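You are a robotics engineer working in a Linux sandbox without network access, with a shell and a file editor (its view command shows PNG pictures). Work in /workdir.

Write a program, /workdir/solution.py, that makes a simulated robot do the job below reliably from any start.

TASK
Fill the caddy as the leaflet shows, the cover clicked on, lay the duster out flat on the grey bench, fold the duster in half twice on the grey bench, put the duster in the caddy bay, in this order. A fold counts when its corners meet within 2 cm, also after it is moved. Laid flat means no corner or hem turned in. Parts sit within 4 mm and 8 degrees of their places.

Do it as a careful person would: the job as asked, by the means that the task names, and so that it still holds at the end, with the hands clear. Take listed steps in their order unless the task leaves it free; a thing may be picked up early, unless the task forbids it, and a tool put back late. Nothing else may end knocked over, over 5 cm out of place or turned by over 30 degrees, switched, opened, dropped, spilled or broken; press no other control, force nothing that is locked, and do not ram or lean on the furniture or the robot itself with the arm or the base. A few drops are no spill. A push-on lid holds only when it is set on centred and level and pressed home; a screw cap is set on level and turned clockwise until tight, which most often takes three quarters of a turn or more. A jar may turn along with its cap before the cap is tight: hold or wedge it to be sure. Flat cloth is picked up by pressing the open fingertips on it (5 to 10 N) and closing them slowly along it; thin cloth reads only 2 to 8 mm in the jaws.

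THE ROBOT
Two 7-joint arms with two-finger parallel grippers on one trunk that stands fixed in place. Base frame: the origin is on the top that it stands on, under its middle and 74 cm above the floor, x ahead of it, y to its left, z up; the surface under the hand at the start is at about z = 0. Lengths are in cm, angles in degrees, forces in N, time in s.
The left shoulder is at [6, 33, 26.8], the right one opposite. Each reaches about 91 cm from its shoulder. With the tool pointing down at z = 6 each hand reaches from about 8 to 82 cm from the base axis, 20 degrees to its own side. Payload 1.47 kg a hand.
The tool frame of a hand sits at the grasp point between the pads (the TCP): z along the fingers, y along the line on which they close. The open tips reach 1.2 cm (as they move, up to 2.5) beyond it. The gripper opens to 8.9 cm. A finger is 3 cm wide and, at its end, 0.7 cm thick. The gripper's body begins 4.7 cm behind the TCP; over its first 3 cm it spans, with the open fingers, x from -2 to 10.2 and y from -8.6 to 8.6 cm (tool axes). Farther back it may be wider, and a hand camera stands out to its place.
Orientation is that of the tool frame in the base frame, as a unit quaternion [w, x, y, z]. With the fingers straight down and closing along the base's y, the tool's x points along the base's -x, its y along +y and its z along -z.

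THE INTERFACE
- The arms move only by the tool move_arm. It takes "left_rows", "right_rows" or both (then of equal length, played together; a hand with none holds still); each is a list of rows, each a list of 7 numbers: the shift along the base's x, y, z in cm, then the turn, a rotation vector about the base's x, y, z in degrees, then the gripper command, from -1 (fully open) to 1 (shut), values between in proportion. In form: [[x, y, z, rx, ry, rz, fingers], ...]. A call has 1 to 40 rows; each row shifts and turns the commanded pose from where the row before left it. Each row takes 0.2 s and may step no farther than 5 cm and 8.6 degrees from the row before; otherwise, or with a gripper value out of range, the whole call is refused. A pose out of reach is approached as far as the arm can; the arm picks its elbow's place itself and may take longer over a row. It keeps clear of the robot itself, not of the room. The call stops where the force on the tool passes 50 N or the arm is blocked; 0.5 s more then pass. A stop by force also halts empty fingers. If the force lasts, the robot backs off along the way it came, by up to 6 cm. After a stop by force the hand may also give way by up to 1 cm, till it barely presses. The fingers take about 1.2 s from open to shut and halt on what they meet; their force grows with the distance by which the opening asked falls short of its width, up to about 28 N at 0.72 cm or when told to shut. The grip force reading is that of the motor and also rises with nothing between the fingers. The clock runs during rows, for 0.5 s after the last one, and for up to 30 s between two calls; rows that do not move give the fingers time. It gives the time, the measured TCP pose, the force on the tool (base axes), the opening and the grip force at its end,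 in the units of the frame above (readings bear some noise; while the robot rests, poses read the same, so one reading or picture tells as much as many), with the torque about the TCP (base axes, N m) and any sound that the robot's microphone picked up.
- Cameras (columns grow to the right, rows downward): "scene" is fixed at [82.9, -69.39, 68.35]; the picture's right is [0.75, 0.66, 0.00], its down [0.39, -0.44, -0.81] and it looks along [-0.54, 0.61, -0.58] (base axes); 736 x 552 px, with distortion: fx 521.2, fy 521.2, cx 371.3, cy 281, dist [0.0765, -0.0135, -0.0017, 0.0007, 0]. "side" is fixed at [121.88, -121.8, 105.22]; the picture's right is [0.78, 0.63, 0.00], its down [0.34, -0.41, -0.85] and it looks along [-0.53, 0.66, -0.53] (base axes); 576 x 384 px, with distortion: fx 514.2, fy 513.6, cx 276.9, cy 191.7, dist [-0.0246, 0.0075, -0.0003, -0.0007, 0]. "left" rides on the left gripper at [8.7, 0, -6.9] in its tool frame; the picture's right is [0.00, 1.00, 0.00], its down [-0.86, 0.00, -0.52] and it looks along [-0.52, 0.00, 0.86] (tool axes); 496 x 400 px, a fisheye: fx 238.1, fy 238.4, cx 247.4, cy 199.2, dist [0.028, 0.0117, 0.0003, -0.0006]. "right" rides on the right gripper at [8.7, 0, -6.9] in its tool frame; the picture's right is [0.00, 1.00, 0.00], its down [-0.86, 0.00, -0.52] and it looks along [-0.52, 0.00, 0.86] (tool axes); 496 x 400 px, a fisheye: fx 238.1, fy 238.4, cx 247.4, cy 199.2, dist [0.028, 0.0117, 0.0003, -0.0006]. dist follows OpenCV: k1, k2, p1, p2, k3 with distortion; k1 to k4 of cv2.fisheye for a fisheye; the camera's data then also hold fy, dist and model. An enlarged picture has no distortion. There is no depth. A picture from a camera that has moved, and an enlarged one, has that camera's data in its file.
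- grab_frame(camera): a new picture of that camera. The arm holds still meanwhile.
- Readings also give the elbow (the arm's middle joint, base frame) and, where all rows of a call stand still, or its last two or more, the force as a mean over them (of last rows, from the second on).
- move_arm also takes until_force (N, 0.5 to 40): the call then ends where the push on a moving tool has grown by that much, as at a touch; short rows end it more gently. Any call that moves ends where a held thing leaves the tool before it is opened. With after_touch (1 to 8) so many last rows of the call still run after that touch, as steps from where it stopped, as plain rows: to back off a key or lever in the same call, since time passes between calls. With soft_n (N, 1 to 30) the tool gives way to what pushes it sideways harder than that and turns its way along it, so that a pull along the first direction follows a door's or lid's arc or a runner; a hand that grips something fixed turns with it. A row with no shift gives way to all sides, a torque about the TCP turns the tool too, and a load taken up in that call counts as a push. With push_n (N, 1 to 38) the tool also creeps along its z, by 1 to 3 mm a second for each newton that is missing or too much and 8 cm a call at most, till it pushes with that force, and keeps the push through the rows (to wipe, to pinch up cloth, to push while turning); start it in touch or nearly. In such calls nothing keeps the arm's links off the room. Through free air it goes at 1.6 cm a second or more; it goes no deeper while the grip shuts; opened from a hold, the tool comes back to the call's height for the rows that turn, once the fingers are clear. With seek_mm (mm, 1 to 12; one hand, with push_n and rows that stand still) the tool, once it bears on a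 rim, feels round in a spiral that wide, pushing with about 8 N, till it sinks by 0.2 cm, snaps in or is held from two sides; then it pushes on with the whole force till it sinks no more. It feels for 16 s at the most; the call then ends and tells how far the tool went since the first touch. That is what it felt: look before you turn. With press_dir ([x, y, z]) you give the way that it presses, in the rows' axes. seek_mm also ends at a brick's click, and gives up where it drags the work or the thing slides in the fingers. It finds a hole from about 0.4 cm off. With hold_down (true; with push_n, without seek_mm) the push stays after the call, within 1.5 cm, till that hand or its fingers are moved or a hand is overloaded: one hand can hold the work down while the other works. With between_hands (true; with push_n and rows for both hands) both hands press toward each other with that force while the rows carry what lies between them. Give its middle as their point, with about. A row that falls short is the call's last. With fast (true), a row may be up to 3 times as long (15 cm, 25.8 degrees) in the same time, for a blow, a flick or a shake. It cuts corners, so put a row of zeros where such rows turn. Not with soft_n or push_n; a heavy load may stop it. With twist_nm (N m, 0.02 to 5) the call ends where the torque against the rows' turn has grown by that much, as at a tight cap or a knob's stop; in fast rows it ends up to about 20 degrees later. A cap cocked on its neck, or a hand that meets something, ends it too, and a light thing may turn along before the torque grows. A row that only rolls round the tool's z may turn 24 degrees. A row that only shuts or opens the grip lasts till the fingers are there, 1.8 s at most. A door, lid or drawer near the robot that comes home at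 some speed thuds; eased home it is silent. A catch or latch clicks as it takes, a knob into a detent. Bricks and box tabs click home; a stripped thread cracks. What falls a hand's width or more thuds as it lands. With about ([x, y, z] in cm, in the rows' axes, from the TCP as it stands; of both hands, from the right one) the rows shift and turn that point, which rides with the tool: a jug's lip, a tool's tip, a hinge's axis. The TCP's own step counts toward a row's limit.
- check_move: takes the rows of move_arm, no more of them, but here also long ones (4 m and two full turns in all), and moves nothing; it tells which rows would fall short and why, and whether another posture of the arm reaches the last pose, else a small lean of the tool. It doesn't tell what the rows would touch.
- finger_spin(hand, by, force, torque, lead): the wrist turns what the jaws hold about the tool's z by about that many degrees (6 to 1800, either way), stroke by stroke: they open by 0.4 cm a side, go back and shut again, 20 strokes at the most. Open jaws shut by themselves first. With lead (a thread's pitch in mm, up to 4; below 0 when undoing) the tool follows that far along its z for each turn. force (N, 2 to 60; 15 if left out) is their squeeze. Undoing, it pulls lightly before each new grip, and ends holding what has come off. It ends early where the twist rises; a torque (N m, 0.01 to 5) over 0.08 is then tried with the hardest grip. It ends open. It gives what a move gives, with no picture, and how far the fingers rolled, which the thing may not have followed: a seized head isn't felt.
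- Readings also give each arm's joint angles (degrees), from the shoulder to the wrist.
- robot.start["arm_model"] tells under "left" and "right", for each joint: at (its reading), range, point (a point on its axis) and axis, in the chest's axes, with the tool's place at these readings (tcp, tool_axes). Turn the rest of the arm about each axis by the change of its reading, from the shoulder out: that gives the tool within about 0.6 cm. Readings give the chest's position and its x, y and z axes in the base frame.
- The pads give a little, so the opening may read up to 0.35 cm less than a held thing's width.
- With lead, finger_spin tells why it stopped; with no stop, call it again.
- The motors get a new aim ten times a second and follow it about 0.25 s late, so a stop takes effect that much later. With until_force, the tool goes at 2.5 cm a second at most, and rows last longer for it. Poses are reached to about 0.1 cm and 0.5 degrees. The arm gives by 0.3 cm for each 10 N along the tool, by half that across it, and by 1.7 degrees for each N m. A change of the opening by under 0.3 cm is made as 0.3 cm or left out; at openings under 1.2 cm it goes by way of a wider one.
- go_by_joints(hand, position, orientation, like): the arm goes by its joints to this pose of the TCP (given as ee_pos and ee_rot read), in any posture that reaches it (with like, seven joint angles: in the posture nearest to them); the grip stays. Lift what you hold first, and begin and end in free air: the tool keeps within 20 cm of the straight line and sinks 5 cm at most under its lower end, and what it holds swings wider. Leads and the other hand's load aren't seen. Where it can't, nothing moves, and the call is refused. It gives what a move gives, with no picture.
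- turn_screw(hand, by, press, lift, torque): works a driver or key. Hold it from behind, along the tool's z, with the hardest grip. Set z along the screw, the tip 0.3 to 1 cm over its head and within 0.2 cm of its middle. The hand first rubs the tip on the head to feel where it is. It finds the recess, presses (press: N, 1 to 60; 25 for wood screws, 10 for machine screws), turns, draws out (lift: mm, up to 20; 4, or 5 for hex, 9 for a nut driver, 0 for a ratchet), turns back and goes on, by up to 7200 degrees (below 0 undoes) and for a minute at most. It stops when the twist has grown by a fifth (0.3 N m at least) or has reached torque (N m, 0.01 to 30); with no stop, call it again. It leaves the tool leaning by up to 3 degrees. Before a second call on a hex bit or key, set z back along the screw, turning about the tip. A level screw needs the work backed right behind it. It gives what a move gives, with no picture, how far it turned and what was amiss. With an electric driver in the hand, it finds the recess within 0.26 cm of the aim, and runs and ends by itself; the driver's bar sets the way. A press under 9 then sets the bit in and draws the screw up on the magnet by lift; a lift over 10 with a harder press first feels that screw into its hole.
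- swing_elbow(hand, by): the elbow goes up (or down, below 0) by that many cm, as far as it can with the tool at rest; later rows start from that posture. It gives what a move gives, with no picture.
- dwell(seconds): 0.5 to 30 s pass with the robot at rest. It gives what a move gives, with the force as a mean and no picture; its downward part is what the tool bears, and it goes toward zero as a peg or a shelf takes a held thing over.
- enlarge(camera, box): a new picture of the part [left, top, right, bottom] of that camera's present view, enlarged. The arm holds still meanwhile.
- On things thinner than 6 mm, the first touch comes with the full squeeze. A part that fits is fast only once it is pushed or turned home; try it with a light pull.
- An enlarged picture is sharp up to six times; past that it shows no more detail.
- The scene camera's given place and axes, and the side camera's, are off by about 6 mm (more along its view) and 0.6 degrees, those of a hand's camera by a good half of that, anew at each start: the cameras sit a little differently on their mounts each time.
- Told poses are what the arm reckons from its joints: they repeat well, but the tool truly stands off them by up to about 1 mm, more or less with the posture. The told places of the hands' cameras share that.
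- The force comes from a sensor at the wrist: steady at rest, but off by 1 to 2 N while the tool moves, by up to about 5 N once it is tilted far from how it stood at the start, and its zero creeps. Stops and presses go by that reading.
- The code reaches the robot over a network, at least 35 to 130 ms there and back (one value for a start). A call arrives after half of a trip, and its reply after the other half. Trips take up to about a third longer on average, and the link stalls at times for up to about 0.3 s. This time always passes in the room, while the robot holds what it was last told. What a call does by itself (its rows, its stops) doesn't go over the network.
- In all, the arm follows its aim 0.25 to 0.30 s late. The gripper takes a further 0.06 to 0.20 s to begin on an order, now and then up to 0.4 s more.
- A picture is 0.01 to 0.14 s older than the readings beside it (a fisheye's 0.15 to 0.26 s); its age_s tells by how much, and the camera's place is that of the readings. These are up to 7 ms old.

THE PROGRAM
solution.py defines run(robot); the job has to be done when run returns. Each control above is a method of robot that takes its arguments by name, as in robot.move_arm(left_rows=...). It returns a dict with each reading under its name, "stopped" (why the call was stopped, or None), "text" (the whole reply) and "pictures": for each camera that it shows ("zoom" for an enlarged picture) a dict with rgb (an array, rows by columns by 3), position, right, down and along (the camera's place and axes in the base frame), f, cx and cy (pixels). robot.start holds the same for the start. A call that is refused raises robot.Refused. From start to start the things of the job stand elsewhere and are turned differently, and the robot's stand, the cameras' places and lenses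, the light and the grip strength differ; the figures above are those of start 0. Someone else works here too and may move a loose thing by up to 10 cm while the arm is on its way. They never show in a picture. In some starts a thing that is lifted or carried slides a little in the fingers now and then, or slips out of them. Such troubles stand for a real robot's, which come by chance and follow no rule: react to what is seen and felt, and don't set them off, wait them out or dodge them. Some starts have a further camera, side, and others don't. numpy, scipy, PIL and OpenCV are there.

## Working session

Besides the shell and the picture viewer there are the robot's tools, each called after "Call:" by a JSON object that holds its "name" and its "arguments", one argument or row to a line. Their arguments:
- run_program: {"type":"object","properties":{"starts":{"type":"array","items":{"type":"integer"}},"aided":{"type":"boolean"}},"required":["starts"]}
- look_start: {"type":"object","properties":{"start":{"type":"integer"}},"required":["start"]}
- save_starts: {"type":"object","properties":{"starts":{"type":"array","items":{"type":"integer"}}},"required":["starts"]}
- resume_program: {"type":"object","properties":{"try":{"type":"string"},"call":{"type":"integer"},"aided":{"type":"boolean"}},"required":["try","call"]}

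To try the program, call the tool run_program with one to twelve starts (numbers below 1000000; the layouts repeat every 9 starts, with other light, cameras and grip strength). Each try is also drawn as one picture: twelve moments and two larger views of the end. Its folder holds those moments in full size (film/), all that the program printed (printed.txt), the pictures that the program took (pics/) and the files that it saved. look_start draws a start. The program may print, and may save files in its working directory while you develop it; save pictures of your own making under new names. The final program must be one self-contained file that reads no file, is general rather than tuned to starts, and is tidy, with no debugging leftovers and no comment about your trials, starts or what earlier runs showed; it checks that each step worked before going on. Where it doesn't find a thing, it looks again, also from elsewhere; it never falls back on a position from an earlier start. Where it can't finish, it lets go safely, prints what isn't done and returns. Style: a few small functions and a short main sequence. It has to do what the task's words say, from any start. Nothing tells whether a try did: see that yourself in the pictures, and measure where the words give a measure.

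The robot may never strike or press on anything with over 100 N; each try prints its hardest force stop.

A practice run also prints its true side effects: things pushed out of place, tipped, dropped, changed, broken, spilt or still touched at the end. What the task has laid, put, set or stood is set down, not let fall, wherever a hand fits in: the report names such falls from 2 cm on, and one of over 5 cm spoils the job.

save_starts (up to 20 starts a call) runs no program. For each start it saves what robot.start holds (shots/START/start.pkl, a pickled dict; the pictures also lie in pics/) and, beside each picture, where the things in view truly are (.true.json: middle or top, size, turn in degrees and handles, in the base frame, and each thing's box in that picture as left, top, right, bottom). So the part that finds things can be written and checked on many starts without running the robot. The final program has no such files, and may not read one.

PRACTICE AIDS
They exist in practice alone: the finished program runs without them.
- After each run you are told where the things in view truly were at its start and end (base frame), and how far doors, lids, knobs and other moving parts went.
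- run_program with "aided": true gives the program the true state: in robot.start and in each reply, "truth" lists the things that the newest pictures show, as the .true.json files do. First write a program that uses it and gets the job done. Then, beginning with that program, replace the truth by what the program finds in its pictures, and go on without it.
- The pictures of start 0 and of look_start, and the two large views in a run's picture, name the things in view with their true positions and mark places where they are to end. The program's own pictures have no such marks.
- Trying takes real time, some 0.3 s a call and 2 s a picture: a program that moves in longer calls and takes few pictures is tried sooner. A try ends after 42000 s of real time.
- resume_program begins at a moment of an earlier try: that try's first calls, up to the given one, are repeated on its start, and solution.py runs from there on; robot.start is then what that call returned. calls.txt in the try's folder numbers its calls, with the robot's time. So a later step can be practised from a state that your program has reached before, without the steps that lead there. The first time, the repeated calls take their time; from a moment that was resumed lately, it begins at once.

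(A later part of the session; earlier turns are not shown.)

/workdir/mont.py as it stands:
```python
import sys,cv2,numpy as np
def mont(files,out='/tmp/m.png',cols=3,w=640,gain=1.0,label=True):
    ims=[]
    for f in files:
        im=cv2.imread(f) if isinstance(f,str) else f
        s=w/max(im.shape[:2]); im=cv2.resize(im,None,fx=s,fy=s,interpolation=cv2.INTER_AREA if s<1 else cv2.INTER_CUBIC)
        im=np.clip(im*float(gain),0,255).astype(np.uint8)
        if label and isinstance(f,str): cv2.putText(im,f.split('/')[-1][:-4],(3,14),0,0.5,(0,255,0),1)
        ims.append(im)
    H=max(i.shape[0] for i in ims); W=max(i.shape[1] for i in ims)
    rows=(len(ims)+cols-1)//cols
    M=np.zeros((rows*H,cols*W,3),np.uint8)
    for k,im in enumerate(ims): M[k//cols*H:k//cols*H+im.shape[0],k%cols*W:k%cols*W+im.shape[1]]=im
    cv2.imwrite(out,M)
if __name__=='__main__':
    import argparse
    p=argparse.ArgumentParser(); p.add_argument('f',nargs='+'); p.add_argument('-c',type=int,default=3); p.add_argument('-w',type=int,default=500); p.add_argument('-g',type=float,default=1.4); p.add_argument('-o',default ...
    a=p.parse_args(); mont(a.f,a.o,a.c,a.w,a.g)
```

```bash
cd /workdir && cat src/a_base.py src/b_arm.py
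```

```text
"""Fill the cleaning caddy, then spread, fold and stow the duster.

Lengths are in cm, angles in degrees and forces in N, all in the robot's base frame.
"""
from itertools import islice, product

import cv2
import numpy as np
from scipy.ndimage import gaussian_filter, map_coordinates
from scipy.spatial import ConvexHull
from scipy.spatial.transform import Rotation

HANDS = ('left', 'right')
UP = np.array([0., 0., 1.])
OPEN = 8.9
HOVER = 20.
PARK = {'left': ((50, 48, 45), 90), 'right': ((50, -48, 45), -90)}
# Posts are upright cylinders that the arms keep clear of: x, y, radius, top.
MAST = [(0, 0, 6, 10), (5, 0, 4, 10), (-1, 0, 3.5, 30), (-5, 0, 5, 85)]


class Setback(Exception):
    """A step didn't work; the robot looks again and retries."""


# ---------------------------------------------------------------- geometry

def unit(v):
    return np.asarray(v, float) / np.linalg.norm(v, axis=-1, keepdims=True)


def heading(angle):
    return np.array([np.cos(np.radians(angle)), np.sin(np.radians(angle)), 0.])


def bearing(v):
    return np.degrees(np.arctan2(v[1], v[0]))


def at_height(p, z):
    return np.array([p[0], p[1], z], float)


def turn(axis, angle):
    return cv2.Rodrigues(np.radians(angle) * np.asarray(axis, float))[0]


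def lean(toward, angle):
    """The turn that tips an upright thing toward a heading."""
    return turn(heading(toward + 90), angle)


def down(yaw, tilt=0.):
    """Tool axes with the fingers down, the camera behind the heading and the wrist tipped along it."""
    return lean(yaw, tilt) @ turn(UP, yaw) @ np.diag([-1., 1., -1.])


def tip_length(width):
    """How far the fingertips reach beyond the TCP at an opening."""
    return np.sqrt(5.5 ** 2 - (width / 2 - .9) ** 2) - 3


def by_tips(tips, axes, width):
    """The waypoint (TCP, tool axes, opening) that puts the fingertips at a place."""
    return tips - tip_length(width) * axes[:, 2], axes, width


# ---------------------------------------------------------------- arms

class Arm:
    """Kinematics and rough shape of one arm, for many postures at once."""

    def __init__(self, model, chest):
        self.at = np.array(model['at'])
        self.range = np.array(model['range'])
        self.points = np.array(model['point']) + chest
        self.axes = np.array([unit(axis) for axis in model['axis']])
        self.tcp = np.array(model['tcp']) + chest
        self.tool = Rotation.from_matrix(np.array(model['tool_axes']).T).as_matrix()
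        self.shoulder = self.points[0]

    def forward(self, q):
        """The TCP, the tool's axes, and each joint's point and axis."""
        spin, shift = np.tile(np.eye(3), (len(q), 1, 1)), np.zeros((len(q), 3))
        points, axes = [], []
        for point, axis, angle in zip(self.points, self.axes, np.radians(q - self.at).T):
            points.append(spin @ point + shift)
            axes.append(spin @ axis)
            cross = np.cross(np.eye(3), axis)
            spin = spin @ (np.eye(3) + np.multiply.outer(np.sin(angle), cross)
                           + np.multiply.outer(1 - np.cos(angle), cross @ cross))
            shift = points[-1] - spin @ point
        return spin @ self.tcp + shift, spin @ self.tool, np.stack(points, 1), np.stack(axes, 1)

    def reach(self, q, p, axes, rounds=3, free=np.ones(7)):
        """The postures that least joint motion leads to, and by how much they miss."""
        for _ in range(rounds):
            tcp, tool, points, pivots = self.forward(q)
            gain = np.concatenate([np.cross(pivots, tcp[:, None] - points) / 30, pivots], 2) * free[:, None]
            miss = np.c_[(p - tcp) / 30, np.cross(tool, axes, axis=1).sum(2) / 2]
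            step = (gain @ np.linalg.solve(gain.swapaxes(1, 2) @ gain + 1e-3 * np.eye(6), miss[..., None]))[..., 0]
            q = q + np.degrees(step / np.maximum(1, 2 * np.abs(step).max(1, keepdims=True)))
        return q, 30 * np.linalg.norm(miss, axis=1)

    def upright(self, p, axes):
        """The postures with the elbow straight up that reach these poses."""
        q = np.tile([0., 0, 0, 125, 0, 55, 0], (len(p), 1))
        q[:, 0] = bearing((p - 20 * axes[:, :, 2] - self.shoulder).T) * self.axes[0, 2]
        roll = self.forward(q)[1].swapaxes(1, 2) @ axes
        q[:, 6] = bearing([roll[:, 0, 0] + roll[:, 1, 1], roll[:, 1, 0] - roll[:, 0, 1]])
        q[:, 6] *= np.sign(self.axes[6] @ self.tool[:, 2])
        q = self.reach(q, p, axes, 12, np.array([1, 1, 0, 1, 1, 1, 1]))[0]
        q[:, 6] = (q[:, 6] + 180) % 360 - 180
        return q

    def balls(self, q, width):
        """Balls (x, y, z, radius) that cover the fingers (the first four), the hand and the arm."""
        tcp, tool, points, axes = self.forward(q)
        knuckle, back = np.interp(width, [0, 4, OPEN], [4.4, 6.1, 7.7]), np.interp(width, [0, 4, OPEN], [4.4, 5.1, 7])
        half = [(0, width / 2 + .2, tip_length(width) - 1.4, 1.4), (0, width / 2 + .8, -2.4, 1.5),
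                (0, knuckle, -back, 1), (.4, 2.6, -7.4, 2.9), (0, 1.6, -12.5, 3.9)]
        hand = np.array([(x, side * y, z, r) for x, y, z, r in half for side in (1, -1)]
                        + [(-3.7, 0, -10, 2.6), (9.2, 0, -8.3, 1.9), (5.5, 0, -10.7, 1.2), (0, 0, -18, 4.3),
                           (0, 0, -24.7, 5)])
        wrist, elbow = points[:, 5], points[:, 3]
        back = axes[:, 4] * np.sign(((elbow - wrist) * axes[:, 4]).sum(1, keepdims=True))
        links = [wrist + k * back for k in (0, 10, 20, 30)] + [elbow, (points[:, 2] + self.shoulder) / 2]
        links += [points[:, 0] - k * UP for k in (0, 10, 20)]
        centres = np.concatenate([tcp[:, None] + hand[:, :3] @ tool.swapaxes(1, 2), np.stack(links, 1)], 1)
        return centres, np.r_[hand[:, 3], 6.5, 6, 6, 7, 7.5, 8, 8, 6.5, 6.5]

    def ease(self, q):
        """How far (in cm, roughly) a posture is from a joint's end, a stretched arm or an elbow far behind."""
        tcp, _, points, _ = self.forward(q)
        slack = np.minimum(q - self.range[:, 0], self.range[:, 1] - q).min(1)
        out, elbow = (tcp - self.shoulder)[:, :2], (points[:, 3] - self.shoulder)[:, :2]
        behind = np.linalg.norm(elbow, axis=1) * ((out * elbow).sum(1) < 0)
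        return np.min([(slack - 5) / 4, (q[:, 3] - 38) / 8, (np.abs(q[:, 5]) - 8) / 4, (13.5 - behind) / 2,
                       (points[:, 3, 2] - 30) / 2], 0)


def between(start, end, share):
    """Waypoints part of the way from start to end."""
    swing = Rotation.from_matrix(end[1] @ start[1].swapaxes(-1, -2)).as_rotvec()
    return (start[0] + share * (end[0] - start[0]), Rotation.from_rotvec(share * swing).as_matrix() @ start[1],
            start[2] + share * (end[2] - start[2]))


def steps_needed(start, end, length, angle):
    swing = Rotation.from_matrix(end[1] @ start[1].swapaxes(-1, -2)).magnitude()
    shift = np.linalg.norm(end[0] - start[0], axis=-1)
    return int(np.ceil(max(np.max(shift) / length, np.degrees(np.max(swing)) / angle, 1)))


def gap(one, other):
    """The least distance between two sets of balls."""
    (a, ra), (b, rb) = one, other
    square = (a ** 2).sum(2)[:, :, None] + (b ** 2).sum(2)[:, None] - 2 * a @ b.swapaxes(1, 2)
    return (np.sqrt(np.maximum(square, 0)) - ra[:, None] - rb).min((1, 2))


def post_gap(balls, posts):
    centres, radii = balls
    posts = np.array(posts, float)
    aside = np.linalg.norm(centres[:, :, None, :2] - posts[:, :2], axis=3) - posts[:, 2]
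    above = centres[:, :, None, 2] - posts[:, 3]
    return (np.hypot(np.maximum(aside, 0), np.maximum(above, 0)) - radii[:, None]).min((1, 2))


class Rig:
    """Plans and makes the arms' moves. A stroke gives each hand that takes part a list of waypoints."""

    def __init__(self, robot):
        self.robot, self.now = robot, robot.start
        chest = np.array(robot.start['chest position'])
        self.arms = {h: Arm(robot.start['arm_model'][h], chest) for h in HANDS}
        self.asked = {h: self.width(h) for h in HANDS}
        self.rest = {h: (np.array(p, float), down(yaw), OPEN) for h, (p, yaw) in PARK.items()}
        self.posts = {}

    def width(self, hand):
        return self.now[hand + '_grip_width']

    def pose(self, hand):
        axes = Rotation.from_quat(np.roll(self.now[hand + '_ee_rot'], -1)).as_matrix()
        return np.array(self.now[hand + '_ee_pos']), axes, self.asked[hand]

    def posture(self, hand, waypoint):
        return self.arms[hand].upright(waypoint[0][None], waypoint[1][None])

    def margins(self, strokes, ignore=()):
        """The least room that each stroke leaves; all of them use the same hands and openings."""
        paths = {h: [(np.array([s[h][k][0] for s in strokes]), np.array([s[h][k][1] for s in strokes]), way[2])
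                     for k, way in enumerate(path)] for h, path in strokes[0].items()}
        posts = MAST + [post for name, post in self.posts.items() if name not in ignore]
        q = {h: self.arms[h].upright(*path[0][:2]) for h, path in paths.items()}
        balls = {h: self.arms[h].balls(self.posture(h, self.rest[h]), OPEN) for h in HANDS if h not in paths}
        least = np.full(len(strokes), np.inf)
        for k in range(len(next(iter(paths.values())))):
            legs = {h: (path[max(k - 1, 0)], path[k]) for h, path in paths.items()}
            count = max(steps_needed(*leg, 5, 20) for leg in legs.values())
            for share in np.arange(1, count + 1) / count:
                for h, leg in legs.items():
                    p, axes, width = between(*leg, share)
                    q[h], miss = self.arms[h].reach(q[h], p, axes)
                    balls[h] = centres, radii = self.arms[h].balls(q[h], width)
                    own = gap((centres[:, :15], radii[:15]), (centres[:, -4:], radii[-4:]))
                    least = np.min([least, self.arms[h].ease(q[h]), np.where(miss > .3, -miss, np.inf), own,
                                    post_gap(balls[h], posts) - .3, 2 * ((centres[..., 2] - radii)[:, 4:-3].min(1) - 1)], 0)
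                least = np.minimum(least, gap(balls['left'], balls['right']))
        return least

    def choose(self, options, ignore=()):
        """Of (cost, stroke, ...) options, the one that best weighs its cost against the room it leaves."""
        best, top = None, -np.inf
        for hands in {tuple(option[1]) for option in options}:
            group = [option for option in options if tuple(option[1]) == hands]
            room = self.margins([option[1] for option in group], ignore)
            worth = np.where(room > 0, np.minimum(room, 2.5) - [option[0] for option in group], -np.inf)
            if worth.max() > top:
                best, top = group[worth.argmax()], worth.max()
        if best is None:
            raise Setback('no safe way for the arms')
        return best

    def follow(self, stroke, pace=3., **how):
        """Moves through the waypoints in straight lines, pace cm to a row. Tells why it stopped, if it did."""
        last, rows = {h: self.pose(h) for h in stroke}, {h: [] for h in stroke}
        for ways in zip(*stroke.values()):
            count = max(steps_needed(last[h], way, pace, min(8, 4 * pace)) for h, way in zip(stroke, ways))
            for h, (p, axes, width) in zip(stroke, ways):
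                swing = Rotation.from_matrix(axes @ last[h][1].T).as_rotvec(degrees=True)
                rows[h] += [[*(p - last[h][0]) / count, *swing / count, w]
                            for w in np.linspace(last[h][2], width, count + 1)[1:]]
                last[h] = p, axes, width
        return self.play(rows, **how)

    def play(self, rows, **how):
        """Plays rows of shift, turn and opening."""
        for first in range(0, len(next(iter(rows.values()))), 40):
            part = {h: np.array(rows[h][first:first + 40], float) for h in rows}
            self.asked.update({h: part[h][-1, 6] for h in part})
            self.now = self.robot.move_arm(**{h + '_rows': np.c_[r[:, :6], np.clip(1 - 2 * r[:, 6] / OPEN, -1, 1)].tolist()
                                              for h, r in part.items()}, **how)
            if self.now['stopped'] or 'out of reach' in self.now['text']:
                return self.now['stopped'] or 'out of reach'
        return None

    def move(self, stroke, pace=3.):
        """Follows a stroke through free air."""
        stopped = self.follow(stroke, pace)
        if stopped:
            raise Setback(stopped)

    def grip(self, hands, width):
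        return self.play({h: [[0, 0, 0, 0, 0, 0, width]] for h in hands})

    def rise(self):
        """Lifts each hand that is still low."""
        poses = {h: self.pose(h) for h in HANDS}
        low = {h: [(at_height(p, HOVER), axes, width)] for h, (p, axes, width) in poses.items() if p[2] < HOVER - 3}
        if low:
            self.follow(low)

    def jump(self, hand, waypoint):
        """Takes an empty hand through free air to a waypoint, ending with the elbow up."""
        start, end = np.array(self.now[hand + '_joint angles']), self.posture(hand, waypoint)[0]
        if np.abs(end - start).max() < 8 and np.linalg.norm(self.pose(hand)[0] - waypoint[0]) < .3:
            return
        postures = np.linspace(start, end, 2 + int(abs(end[0] - start[0]) / 65))[1:]
        places, tools = self.arms[hand].forward(postures)[:2]
        places[-1], tools[-1] = waypoint[:2]
        for p, axes, like in zip(places, tools, postures):
            quaternion = np.roll(Rotation.from_matrix(axes).as_quat(), 1)
            self.now = self.robot.go_by_joints(hand=hand, position=p.tolist(), orientation=quaternion.tolist(),
                                               like=like.tolist())
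            if self.now['stopped']:
                raise Setback(self.now['stopped'])

    def begin(self, stroke):
        """Brings the hands to a stroke's first waypoints and parks the one that has no part in it."""
        self.rise()
        if len(stroke) == 2:
            self.jump('left', self.rest['left'])
        for hand in sorted(HANDS[::-1], key=lambda h: h in stroke):
            self.jump(hand, stroke[hand][0] if hand in stroke else self.rest[hand])
        for hand, path in stroke.items():
            if abs(self.asked[hand] - path[0][2]) > .2:
                self.grip([hand], path[0][2])
```

```bash
cd /workdir && cat src/c_sight.py src/d_things.py
```

```text
# ---------------------------------------------------------------- pictures

# Hue, its spread and the least strength of each colour, after balancing on the grey bench.
COLOURS = {'red': (0, 11, .33), 'orange': (20, 8.5, .35), 'wood': (33, 7, .18), 'yellow': (46, 9, .3),
           'green': (148, 26, .04), 'teal': (179, 13, .23), 'blue': (203, 12, .27)}


class View:
    """A hand camera's picture. The fix is that camera's shift and turn on its mount."""

    def __init__(self, picture, hand, fix):
        self.picture, self.hand, self.fix = picture, hand, fix
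        self.origin = np.array(picture['position'])
        self.axes = np.array([picture['right'], picture['down'], picture['along']])
        rgb = cv2.GaussianBlur(picture['rgb'].astype(np.float32), (0, 0), .8) + 4
        grey = rgb[(rgb.min(2) > .7 * rgb.max(2)) & (rgb.max(2) > 40)]
        if len(grey):
            rgb /= np.median(grey / grey.mean(1, keepdims=True), axis=0)
        self.rgb, self.maps = rgb, {}

    def local(self, points):
        return ((points - self.origin) @ self.axes.T - self.fix[:3]) @ turn(self.fix[3:], 1)

    def project(self, points):
        ray, picture = self.local(points), self.picture
        scale = 1 / np.maximum(ray[..., 2], 1e-3)
        if picture.get('model') == 'fisheye':
            aside = np.hypot(ray[..., 0], ray[..., 1]) + 1e-9
            angle = np.arctan2(aside, ray[..., 2])
            scale = angle * np.polyval([*picture['dist'][::-1], 1], angle ** 2) / aside
        focus = picture['f'], picture.get('fy', picture['f'])
        return ray[..., :2] * scale[..., None] * focus + (picture['cx'], picture['cy'])

    def likeness(self, colour):
        """A picture that is higher by about 1 where it has this colour."""
        if colour not in self.maps:
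            red, green, blue = np.moveaxis(self.rgb, 2, 0)
            if colour == 'white':
                self.maps[colour] = 3.5 * np.log(self.rgb.min(2)) - np.clip(11 * np.log(green / red), 0, 1)
            elif colour == 'dark':
                self.maps[colour] = np.clip(1.6 * np.log(np.median(green) / self.rgb.max(2)) - .8, 0, 1)
            elif colour == 'felt':
                self.maps[colour] = -2.2 * np.log(self.rgb.max(2)) - 2 * self.likeness('red')
            else:
                hue, spread, strength = COLOURS[colour]
                tint = (red - (green + blue) / 2 + .866j * (green - blue)) / self.rgb.max(2) / np.exp(1j * np.radians(hue))
                self.maps[colour] = (np.clip(tint.real / strength - .5, 0, 1)
                                     * np.clip(2.5 - 2 * np.abs(np.angle(tint, deg=True)) / spread, 0, 1))
        return self.maps[colour]

    def read(self, colour, pixels):
        """The likeness at these pixels, NaN outside the picture."""
        return map_coordinates(self.likeness(colour), [pixels[..., 1], pixels[..., 0]], order=1, cval=np.nan)


class Piece:
    """A convex solid of one colour, in the frame of the thing that it belongs to."""

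    def __init__(self, colour, points):
        self.colour, self.points, self.hull = colour, np.array(points), ConvexHull(points)
        self.middle = self.points.mean(0)

    def outline(self, eye):
        """Evenly spaced points on the outline that the eye sees, and its outward normals."""
        front = self.hull.equations @ [*eye, 1] > 0
        facet, corner = np.nonzero(front[:, None] & ~front[self.hull.neighbors])
        start, end = (self.points[self.hull.simplices[facet, corner - k]] for k in (1, 2))
        normals = np.cross(end - start, start - eye)
        lengths = np.linalg.norm(normals, axis=1) / np.linalg.norm(start - eye, axis=1)
        normals = unit(normals * np.sign((normals * (start - self.middle)).sum(1, keepdims=True)))
        marks = np.r_[0, np.cumsum(lengths)]
        count = int(12 * np.sqrt(marks[-1]))
        share, edge = np.modf(np.interp((np.arange(count) + .5) * marks[-1] / count, marks, np.arange(len(marks))))
        edge = edge.astype(int)
        return start[edge] + share[:, None] * (end - start)[edge], normals[edge]

    def met(self, eye, points):
        """How far along the ray to each point it enters this piece (1 at the point, inf if never)."""
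        near, far = self.hull.equations @ [*eye, 1], np.c_[points, np.ones(len(points))] @ self.hull.equations.T
        share = near / (near - far + 1e-12)
        enter, leave = np.where(near > far, share, -np.inf).max(1), np.where(near > far, np.inf, share).min(1)
        return np.where(enter < leave, enter, np.inf)


def barrel(colour, *rings, x=0, y=0):
    return Piece(colour, [radius * heading(a) + (x, y, z) for radius, z in rings for a in range(0, 360, 15)])


def block(colour, length, width, low, high, x=0, y=0):
    return Piece(colour, list(product((x - length / 2, x + length / 2), (y - width / 2, y + width / 2), (low, high))))


def edges(view, pieces, pose, span):
    """Looks across a thing's outline, span cm each way, for the edges in the picture.

    Gives the outline's points and normals, the edges' offsets from them, and how clear the edges are.
    """
    p, axes = pose
    eye, found = (view.origin - p) @ axes, []
    step = max(.025, .6 * np.linalg.norm(eye) / view.picture['f'], span / 25)
    count = int(np.ceil(span / step))
    offsets = step * np.arange(-count - 3, count + 4)
    for piece in pieces:
        points, normals = piece.outline(eye)
        seen = np.ones(len(points), bool)
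        for other in pieces:
            if other is not piece:
                seen &= other.met(eye, points + .15 * normals) > (9 if other.colour == piece.colour else .985)
        points, normals = p + points[seen] @ axes.T, normals[seen] @ axes.T
        line = view.read(piece.colour, view.project(points[:, None] + offsets[:, None] * normals[:, None]))
        drop = sum(weight * (line[:, 3 - k:-3 - k] - line[:, 3 + k:][:, :2 * count + 1])
                   for k, weight in ((1, .25), (2, .45), (3, .3)))
        best = np.argmax(np.nan_to_num(drop) * (1 - .4 * (offsets[3:-3] / offsets[-4]) ** 2), 1)
        found.append(np.c_[points, normals, offsets[3:-3][best], np.clip(drop[np.arange(len(best)), best], 0, 1)])
    found = np.concatenate(found)
    found = found[np.isfinite(found[:, 7])]
    return found[:, :3], found[:, 3:6], found[:, 6], found[:, 7]


def fit(views, pieces, pose, loose, spans, fixes=()):
    """Moves a pose, and the cameras' fixes if given, till the outlines lie on the pictures' edges.

    loose tells how freely it may shift along and turn about x, y and z. Gives the pose and a score up to 1.
    """
    p, axes = pose
    slack = np.r_[loose, [.3, .3, .3, .35, .35, .35] * len(fixes)]
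    moved = np.r_[np.zeros(6), np.ravel(fixes)]
    for span in spans:
        rows, gaps, weights = [], [], []
        centre = p + axes @ pieces[0].middle
        for view in views:
            points, normals, offsets, clear = edges(view, pieces, (p, axes), span)
            levers = np.radians(np.cross(points - centre, normals))
            camera = -np.c_[normals @ view.axes.T, np.radians(np.cross(points - view.origin, normals)) @ view.axes.T]
            rows.append(np.hstack([normals, levers] + [camera * (fix is view.fix) for fix in fixes]))
            gaps.append(offsets)
            weights.append(clear ** 2)
        rows, gaps, weights = map(np.concatenate, (rows, gaps, weights))
        change, noise = np.zeros(len(slack)), .05 + span / 4
        for _ in range(5):
            trust = weights / (noise ** 2 + (gaps - rows @ change) ** 2) / 5
            change = np.linalg.solve((rows.T * trust) @ rows + np.diag(slack ** -2.), (rows.T * trust) @ gaps - moved / slack ** 2)
        moved += change
        axes = turn(change[3:6], 1) @ axes
        p = centre + change[:3] - axes @ pieces[0].middle
        for k, fix in enumerate(fixes, 1):
            fix[:] = moved[6 * k:6 * k + 6]
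    clear = np.concatenate([edges(view, pieces, (p, axes), spans[-1] / 2)[3] for view in views])
    return (p, axes), clear.sum() / max(len(clear), 20)


def spots(views, piece, around, radius, heights):
    """The places where two views agree on a patch of a piece's colour and size, each with its long direction."""
    size = np.median(np.ptp(piece.points, axis=0)) / 2
    step = np.clip(size / 2.5, .3, 1.5)
    across = np.arange(-radius, radius, step)
    grid = np.stack(np.meshgrid(around[0] + across, around[1] + across, heights, indexing='ij'), -1)
    cuts = np.array([view.read(piece.colour, view.project(grid)) for view in views])
    seen = np.isfinite(cuts)
    cuts = np.where(seen, cuts, np.median(cuts[seen]) if seen.any() else 0)
    inner, outer = (gaussian_filter(cuts, (0, k * size / step, k * size / step, 0)) for k in (.5, 1.3))
    votes, shared = np.sort((inner - outer) * seen, 0)[-2], np.sort(cuts, 0)[-2]
    while votes.max() > .08:
        best = np.unravel_index(votes.argmax(), votes.shape)
        away = grid - grid[best]
        distance = np.linalg.norm(away, axis=3)
        patch = away[(distance < np.ptp(piece.points, axis=0).max() * .8) & (shared > shared[best] - .5)]
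        yield grid[best], bearing(np.linalg.eigh(np.cov(patch[:, :2].T, bias=True))[1][:, 1])
        votes[distance < 2.5 * size] = 0

# ---------------------------------------------------------------- things

def marker(colour):
    return [barrel(colour, (.68, 7.4), (.68, 11.1), (.5, 11.25)), barrel('white', (.66, 1), (.66, 7.4)),
            barrel(colour, (.6, 0), (.6, 1))]


# Each thing stands on its frame's origin, and is looked for by its first piece.
SHAPES = {
    'caddy': [block('teal', 28.05, 20.05, 0, .6), block('teal', 20.1, 20.1, 0, 2.55, x=4.05),
              barrel('teal', (2.42, .6), (2.42, 3.9), x=-10, y=6.85),
              barrel('orange', (1.1, .6), (1.1, 4.05), x=-8, y=1.2)],
    'board': [block('wood', 8.4, 2.9, .9, 3.75, x=4.3, y=5), block('green', 20, 20, .2, .9)],
    'bottle': [barrel('blue', (1.87, 0), (1.87, 8.25), (1.3, 8.55)), barrel('white', (1.1, 8.55), (1.1, 9.8), (.67, 11.4))],
    'cover': [barrel('white', (1.45, 3.3), (1.45, 3.35))],
    'black marker': marker('dark'),
    'orange marker': marker('orange'),
    'eraser': [block('red', 6.9, 3.55, .7, 3.15), block('felt', 6.9, 3.5, 0, .7)],
}
# The ways in which a thing can lie besides upright, as turns about its x and y.
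TUMBLES = {'bottle': [(0, 90)], 'black marker': [(0, 90)], 'orange marker': [(0, 90)],
           'eraser': [(90, 0), (180, 0), (0, 90)]}
FLAT = (3, 3, .01, .01, .01, 20)
LEVEL = (2, 2, 2, .01, .01, 20)
FREE = (2, 2, 2, 20, 20, 20)


def find(views, name, around, radius):
    """The pose of a thing that best fits the views, and its score."""
    pieces, best = SHAPES[name], (None, 0)
    spans = np.geomspace(max(np.ptp(piece.points) for piece in pieces) / 4 + .3, .2, 7)
    fixed = name in ('caddy', 'board')
    heights = pieces[0].middle[2:] if fixed else np.arange(.7, 13)
    for place, long_way in islice(spots(views, pieces[0], around, radius, heights), 5):
        for tumble, yaw, loose in product([(0, 0)] + TUMBLES.get(name, []), (long_way, long_way + 180),
                                          [FLAT] if fixed else [LEVEL, FREE]):
            axes = turn(UP, yaw) @ turn((*tumble, 0), 1)
            pose, score = fit(views, pieces, (place - axes @ pieces[0].middle, axes), loose, spans)
            if min((pose[0] + piece.points @ pose[1].T)[:, 2].min() for piece in pieces) < -.7:
                continue
            if score - .04 * (loose is FREE) > best[1]:
                best = pose, score - .04 * (loose is FREE)
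    return best
```

```bash
cd /workdir && ls dev && cat dev/plib.py dev/p3.py dev/p5.py dev/vload.py
```

```text
e1.py
e10.py
e11.py
e12.py
e13.py
e14.py
e15.py
e16.py
e17.py
e18.py
e19.py
e2.py
e3.py
e4.py
e5.py
e6.py
e7.py
e8.py
e9.py
kin.py
lib0.py
p1.py
p2.py
p3.py
p4.py
p5.py
plib.py
vis0.py
vload.py

import builtins
LOG=open('log.txt','w')
def print(*a): builtins.print(*a,file=LOG,flush=True)
np.set_printoptions(precision=2,suppress=True,linewidth=200)
TRUE={'bottle':'pump bottle','cover':'pump cover','black':'slim black marker','orange':'slim orange marker','eraser':'red eraser','caddy':'cleaning caddy','board':'small parts board'}
# width, height, grip above foot, opening, seat (lx, ly, foot z, rim z)
PARTS={'bottle':(3.8,11.4,7.1,6.5,(-10,6.9,.6,3.85)),'cover':(2.9,3.4,3.1,5.5,(-10,6.9,9.15,11.9)),
 'black':(1.4,11.2,9,3.6,(-12.35,1.2,.6,4)),'orange':(1.4,11.2,9,3.6,(-8,1.2,.6,4)),'eraser':(3.6,3.2,4.1,6,(-9.9,-5.6,.6,1.7))}
K={}
def truth(rig,tag='',skip=None):
    for cam in ('scene',):
        t={x['name']:x for x in rig.robot.grab_frame(camera=cam)['truth']}
        for k,n in TRUE.items():
            if n in t:
                if k in K and k!=skip and (np.linalg.norm(np.subtract(K[k]['centre'],t[n]['centre']))>.25 or abs(K[k]['tilt']-t[n]['tilt'])>3): print('   ',tag,k,K[k]['centre'],'->',t[n]['centre'],t[n]['yaw'],t[n]['tilt'])
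                K[k]=t[n]
        if all(n in t for n in TRUE.values()): break
    rig.posts={k:(*x['centre'][:2],max(x['size'][:2])/2,x['foot_top_z'][1]) for k,x in K.items() if k not in('caddy','board')}
    b=K['board']
    for j in range(4): rig.posts['holder%d'%j]=(*(np.array(b['centre'])+(1.2+j*2.1)*heading(b['yaw'])+5*heading(b['yaw']+90))[:2],1.7,3.7)
def extra(n): return [l[:230] for l in n['text'].split('\n') if not l.startswith(('t:','left_','right_','chest','hardest','stops so','stopped','left joints','right joints'))]
def log(rig,h,tag):
    n=rig.now; print(f"[{tag} t={n['t']:.0f}] {h[0]}",rig.pose(h)[0],n[h+'_force'],n[h+'_grip_width'],(n['stopped'] or '')[:80],*extra(n))
def seat(name):
    c=K['caddy']; lx,ly,z,rim=PARTS[name][4]
    return at_height(np.array(c['centre'])+lx*heading(c['yaw'])+ly*heading(c['yaw']+90),z)
def stow(rig,name,err):
    w,ht,gz,op,(_,_,fz,rim)=PARTS[name]
    truth(rig,'pre'); x=K[name]
    if x['tilt']>20: print('LYING',name,x); return
    g=at_height(x['centre'],x['foot_top_z'][0]+gz); s=seat(name)+gz*UP; top=13.5+gz
    if name=='eraser': yaws=product((x['yaw'],x['yaw']+180),(K['caddy']['yaw']+90,K['caddy']['yaw']-90))
    else: yaws=product(range(0,360,30),range(0,360,30))
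    opts=[]
    for (a,b),h,t in product(yaws,HANDS,(0,20)):
        d=abs((b-a+180)%360-180)
        if d>170: continue
        A,B=down(a,t),down(b,t)
        opts.append((t/15+d/120,{h:[(at_height(g,top),A,op),(g,A,op),(at_height(g,top),A,w),(at_height(s,top),B,w),(s,B,w),(s,B,op)]},(h,a,b,t)))
    import time; t0=time.process_time()
    _,st,info=rig.choose(opts,ignore=(name,'bottle') if name=='cover' else (name,)); h=info[0]; P=st[h]
    print(name,info,'plan %.1fs'%(time.process_time()-t0),rig.margins([st],(name,'bottle') if name=='cover' else (name,)))
    rig.begin(st); truth(rig,'begun')
    if np.linalg.norm(np.subtract(K[name]['centre'],x['centre']))>.3: return stow(rig,name,err)
    rig.move({h:[P[1]]}); truth(rig,'down')
    if np.linalg.norm(np.subtract(K[name]['centre'],x['centre']))>.3: rig.rise(); return stow(rig,name,err)
    rig.grip([h],0); tg0=rig.now['t']
    s=seat(name)+err; tg=at_height(s,rim+gz+1.2)
    for k,(way,kw) in enumerate(((P[2],{}),(P[3],{}),((tg,P[3][1]),{}),((at_height(s,fz+gz-1),P[3][1]),dict(pace=.4,until_force=4)))):
        r=rig.follow({h:[(*way[:2],0)]},**kw)
        if (r and 'force on the tool changed' not in r) or rig.width(h)<w-.6:
            log(rig,h,'LOST %s leg%d after %.1f'%(name,k,rig.now['t']-tg0)); truth(rig,'LOST'); rig.now=rig.robot.dwell(seconds=2); truth(rig,'LOST+2'); log(rig,h,'LOST+2')
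            rig.robot.grab_frame(camera=h)
            if rig.width(h)>.5:
                p,R,_=rig.pose(h); rig.follow({h:[(at_height(p,3),R,0)]},.4,until_force=4); log(rig,h,'LOST down')
            rig.grip([h],op); rig.rise(); truth(rig,'LOST free')
            if np.linalg.norm(np.array(K[name]['centre'])-seat(name)-ht/2*UP)<.5: return
            return stow(rig,name,err)
        if k<3:
            truth(rig,'leg%d'%k,name)
            off=rig.pose(h)[0]-K[name]['centre']-(gz-ht/2)*UP
            if np.linalg.norm(off)>.25 or K[name]['tilt']>1: print('   SLID',name,k,off,K[name]['tilt'])
    z=rig.pose(h)[0][2]-fz-gz
    if z>.5:
        rig.follow({h:[(at_height(rig.pose(h)[0],fz+gz-1),P[3][1],0)]},.3,until_force=6); z2=rig.pose(h)[0][2]-fz-gz; print('   rim',name,round(z,2),round(z2,2))
        if z2>.5: rig.play({h:[[0]*7]*3},push_n=10,seek_mm=5,press_dir=[0,0,-1]); log(rig,h,'seek')
    if name=='cover':
        for f in (14,20,26,32):
            rig.play({h:[[0]*7]*8},push_n=f,soft_n=2,press_dir=[0,0,-1])
            if rig.now.get('heard'): break
        log(rig,h,'press %d'%f)
    rig.grip([h],op); p,R,_=rig.pose(h)
    rig.move({h:[(at_height(p,top),R,op)]}); truth(rig,'set',name)
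    print('   err',name,np.array(K[name]['centre'])-seat(name)-ht/2*UP,K[name]['tilt'])
def run(robot):
    rig=Rig(robot); rng=np.random.default_rng(1)
    for name in PARTS:
        try: stow(rig,name,.0*heading(rng.uniform(0,360)))
        except (Setback,robot.Refused) as e: print('FAIL',name,e); rig.rise()
import pickle
def lookout(target,d,yaw,tilt):
    R=down(yaw,tilt); return np.array(target,float)-R@(np.array([8.7,0,-6.9])+d*np.array([-.33,0,.945])),R,OPEN
D=[]
def snap(rig,h,tag,target=None,span=None):
    r=rig.robot.grab_frame(camera=h); c=r['pictures'][h]; truth(rig)
    if target is not None:
        d=np.array([c['right'],c['down'],c['along']])@(np.array(target)-c['position']); th=np.arctan2(np.hypot(*d[:2]),d[2]); u,v=np.array([c['cx'],c['cy']])+c['f']*th*unit(d[:2])
        half=min(190,c['f']*np.arctan(span/2/np.linalg.norm(d)))
        u=np.clip(u,half,495-half); v=np.clip(v,half,399-half)
        c=rig.robot.enlarge(camera=h,box=[int(u-half),int(v-half),int(u+half),int(v+half)])['pictures']['zoom']
    for x in r['truth']:
        for k,n in TRUE.items():
            if x['name']==n: K[k]=x
    D.append(dict(tag=tag,hand=h,pic=c,pose=rig.pose(h),truth=dict(K)))
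def look(rig,hs,target,d,n,tag,span=None):
    used=[]
    for _ in range(n):
        opts=[(sum(3*max(0,np.cos(np.radians(y-u))+.5) for u in used)+abs(t+10)/30,{h:[lookout(target,d,y,t)]},y) for h in hs for y in range(0,360,30) for t in (-10,10,30)]
        try:
            _,st,y=rig.choose(opts); used.append(y); rig.begin(st); snap(rig,list(st)[0],tag,target if span else None,span)
        except (Setback,rig.robot.Refused) as e: print('FAIL',tag,e)
def drop(rig,name,rng,where):
    w,ht,gz,op,_=PARTS[name]; truth(rig); x=K[name]; g=at_height(x['centre'],x['foot_top_z'][0]+gz); top=13.5+gz
    opts=[]
    for a,h in product((x['yaw'],x['yaw']+180) if name=='eraser' else range(0,360,30),HANDS):
        A=down(a); B=lean(a+(90 if name=='eraser' else 0),40)@A
        opts.append((0,{h:[(at_height(g,top),A,op),(g,A,op),(at_height(g,top),A,w),(at_height(where,top),B,w)]},h))
    try:
        _,st,h=rig.choose(opts,(name,)); P=st[h]; rig.begin(st); snap(rig,h,'hover_'+name,x['centre'],22)
        rig.move({h:[(at_height(g,x['foot_top_z'][1]+4.5),P[1][1],op)]}); snap(rig,h,'pre_'+name,x['centre'],16)
        if np.linalg.norm(np.subtract(K[name]['centre'],x['centre']))>.3: rig.rise(); return drop(rig,name,rng,where)
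        rig.follow({h:[P[1]]},until_force=8); snap(rig,h,'at_'+name)
        if np.linalg.norm(np.subtract(K[name]['centre'],x['centre']))>.3: rig.rise(); return drop(rig,name,rng,where)
        rig.grip([h],0); rig.move({h:[(*P[2][:2],0),(*P[3][:2],0)]}); snap(rig,h,'held_'+name); rig.grip([h],op); rig.robot.dwell(seconds=3)
    except (Setback,rig.robot.Refused) as e: print('FAIL',name,e); rig.rise()
    truth(rig); print('dropped',name,K[name])
    if K[name]['centre'][2]>0: look(rig,HANDS,at_height(K[name]['centre'],3)+rng.uniform(-4,4,3)*[1,1,0],36,2,'fallen_'+name,36)
def run(robot):
    rig=Rig(robot); truth(rig); rng=np.random.default_rng(int(abs(robot.start['left_ee_pos'][0]*100)))
    for h in HANDS: snap(rig,h,'start')
    for h,y in (('left',20),('right',-20)): look(rig,[h],(33,y,0),50,2,'high')
    c=np.array(K['caddy']['centre']); b=np.array(K['board']['centre'])
    for h in HANDS: look(rig,[h],c,38,3,'caddy',42)
    look(rig,HANDS,b+3*UP,38,2,'board',36)
    m=(b+c)/2; e=unit(c-b)
    try:
        for name,f in zip(('eraser','bottle','orange','cover','black'),rng.permutation([(-12,8),(-12,-8),(0,0),(10,-12),(4,12)])):
            drop(rig,name,rng,m+f[0]*e+f[1]*np.cross(e,UP)-4*np.cross(e,UP))
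    finally: pickle.dump(D,open('views.pkl','wb'))
import pickle,glob,sys,time
sys.path.insert(0,'/workdir')
from mont import mont
for f in sorted(glob.glob('/workdir/src/*.py')): exec(open(f).read())
np.set_printoptions(precision=2,suppress=True,linewidth=200)
def data():
    for f in sorted(glob.glob('/workdir/runs/036*/views.pkl')): yield f.split('/')[-2][-2:],pickle.load(open(f,'rb'))
```

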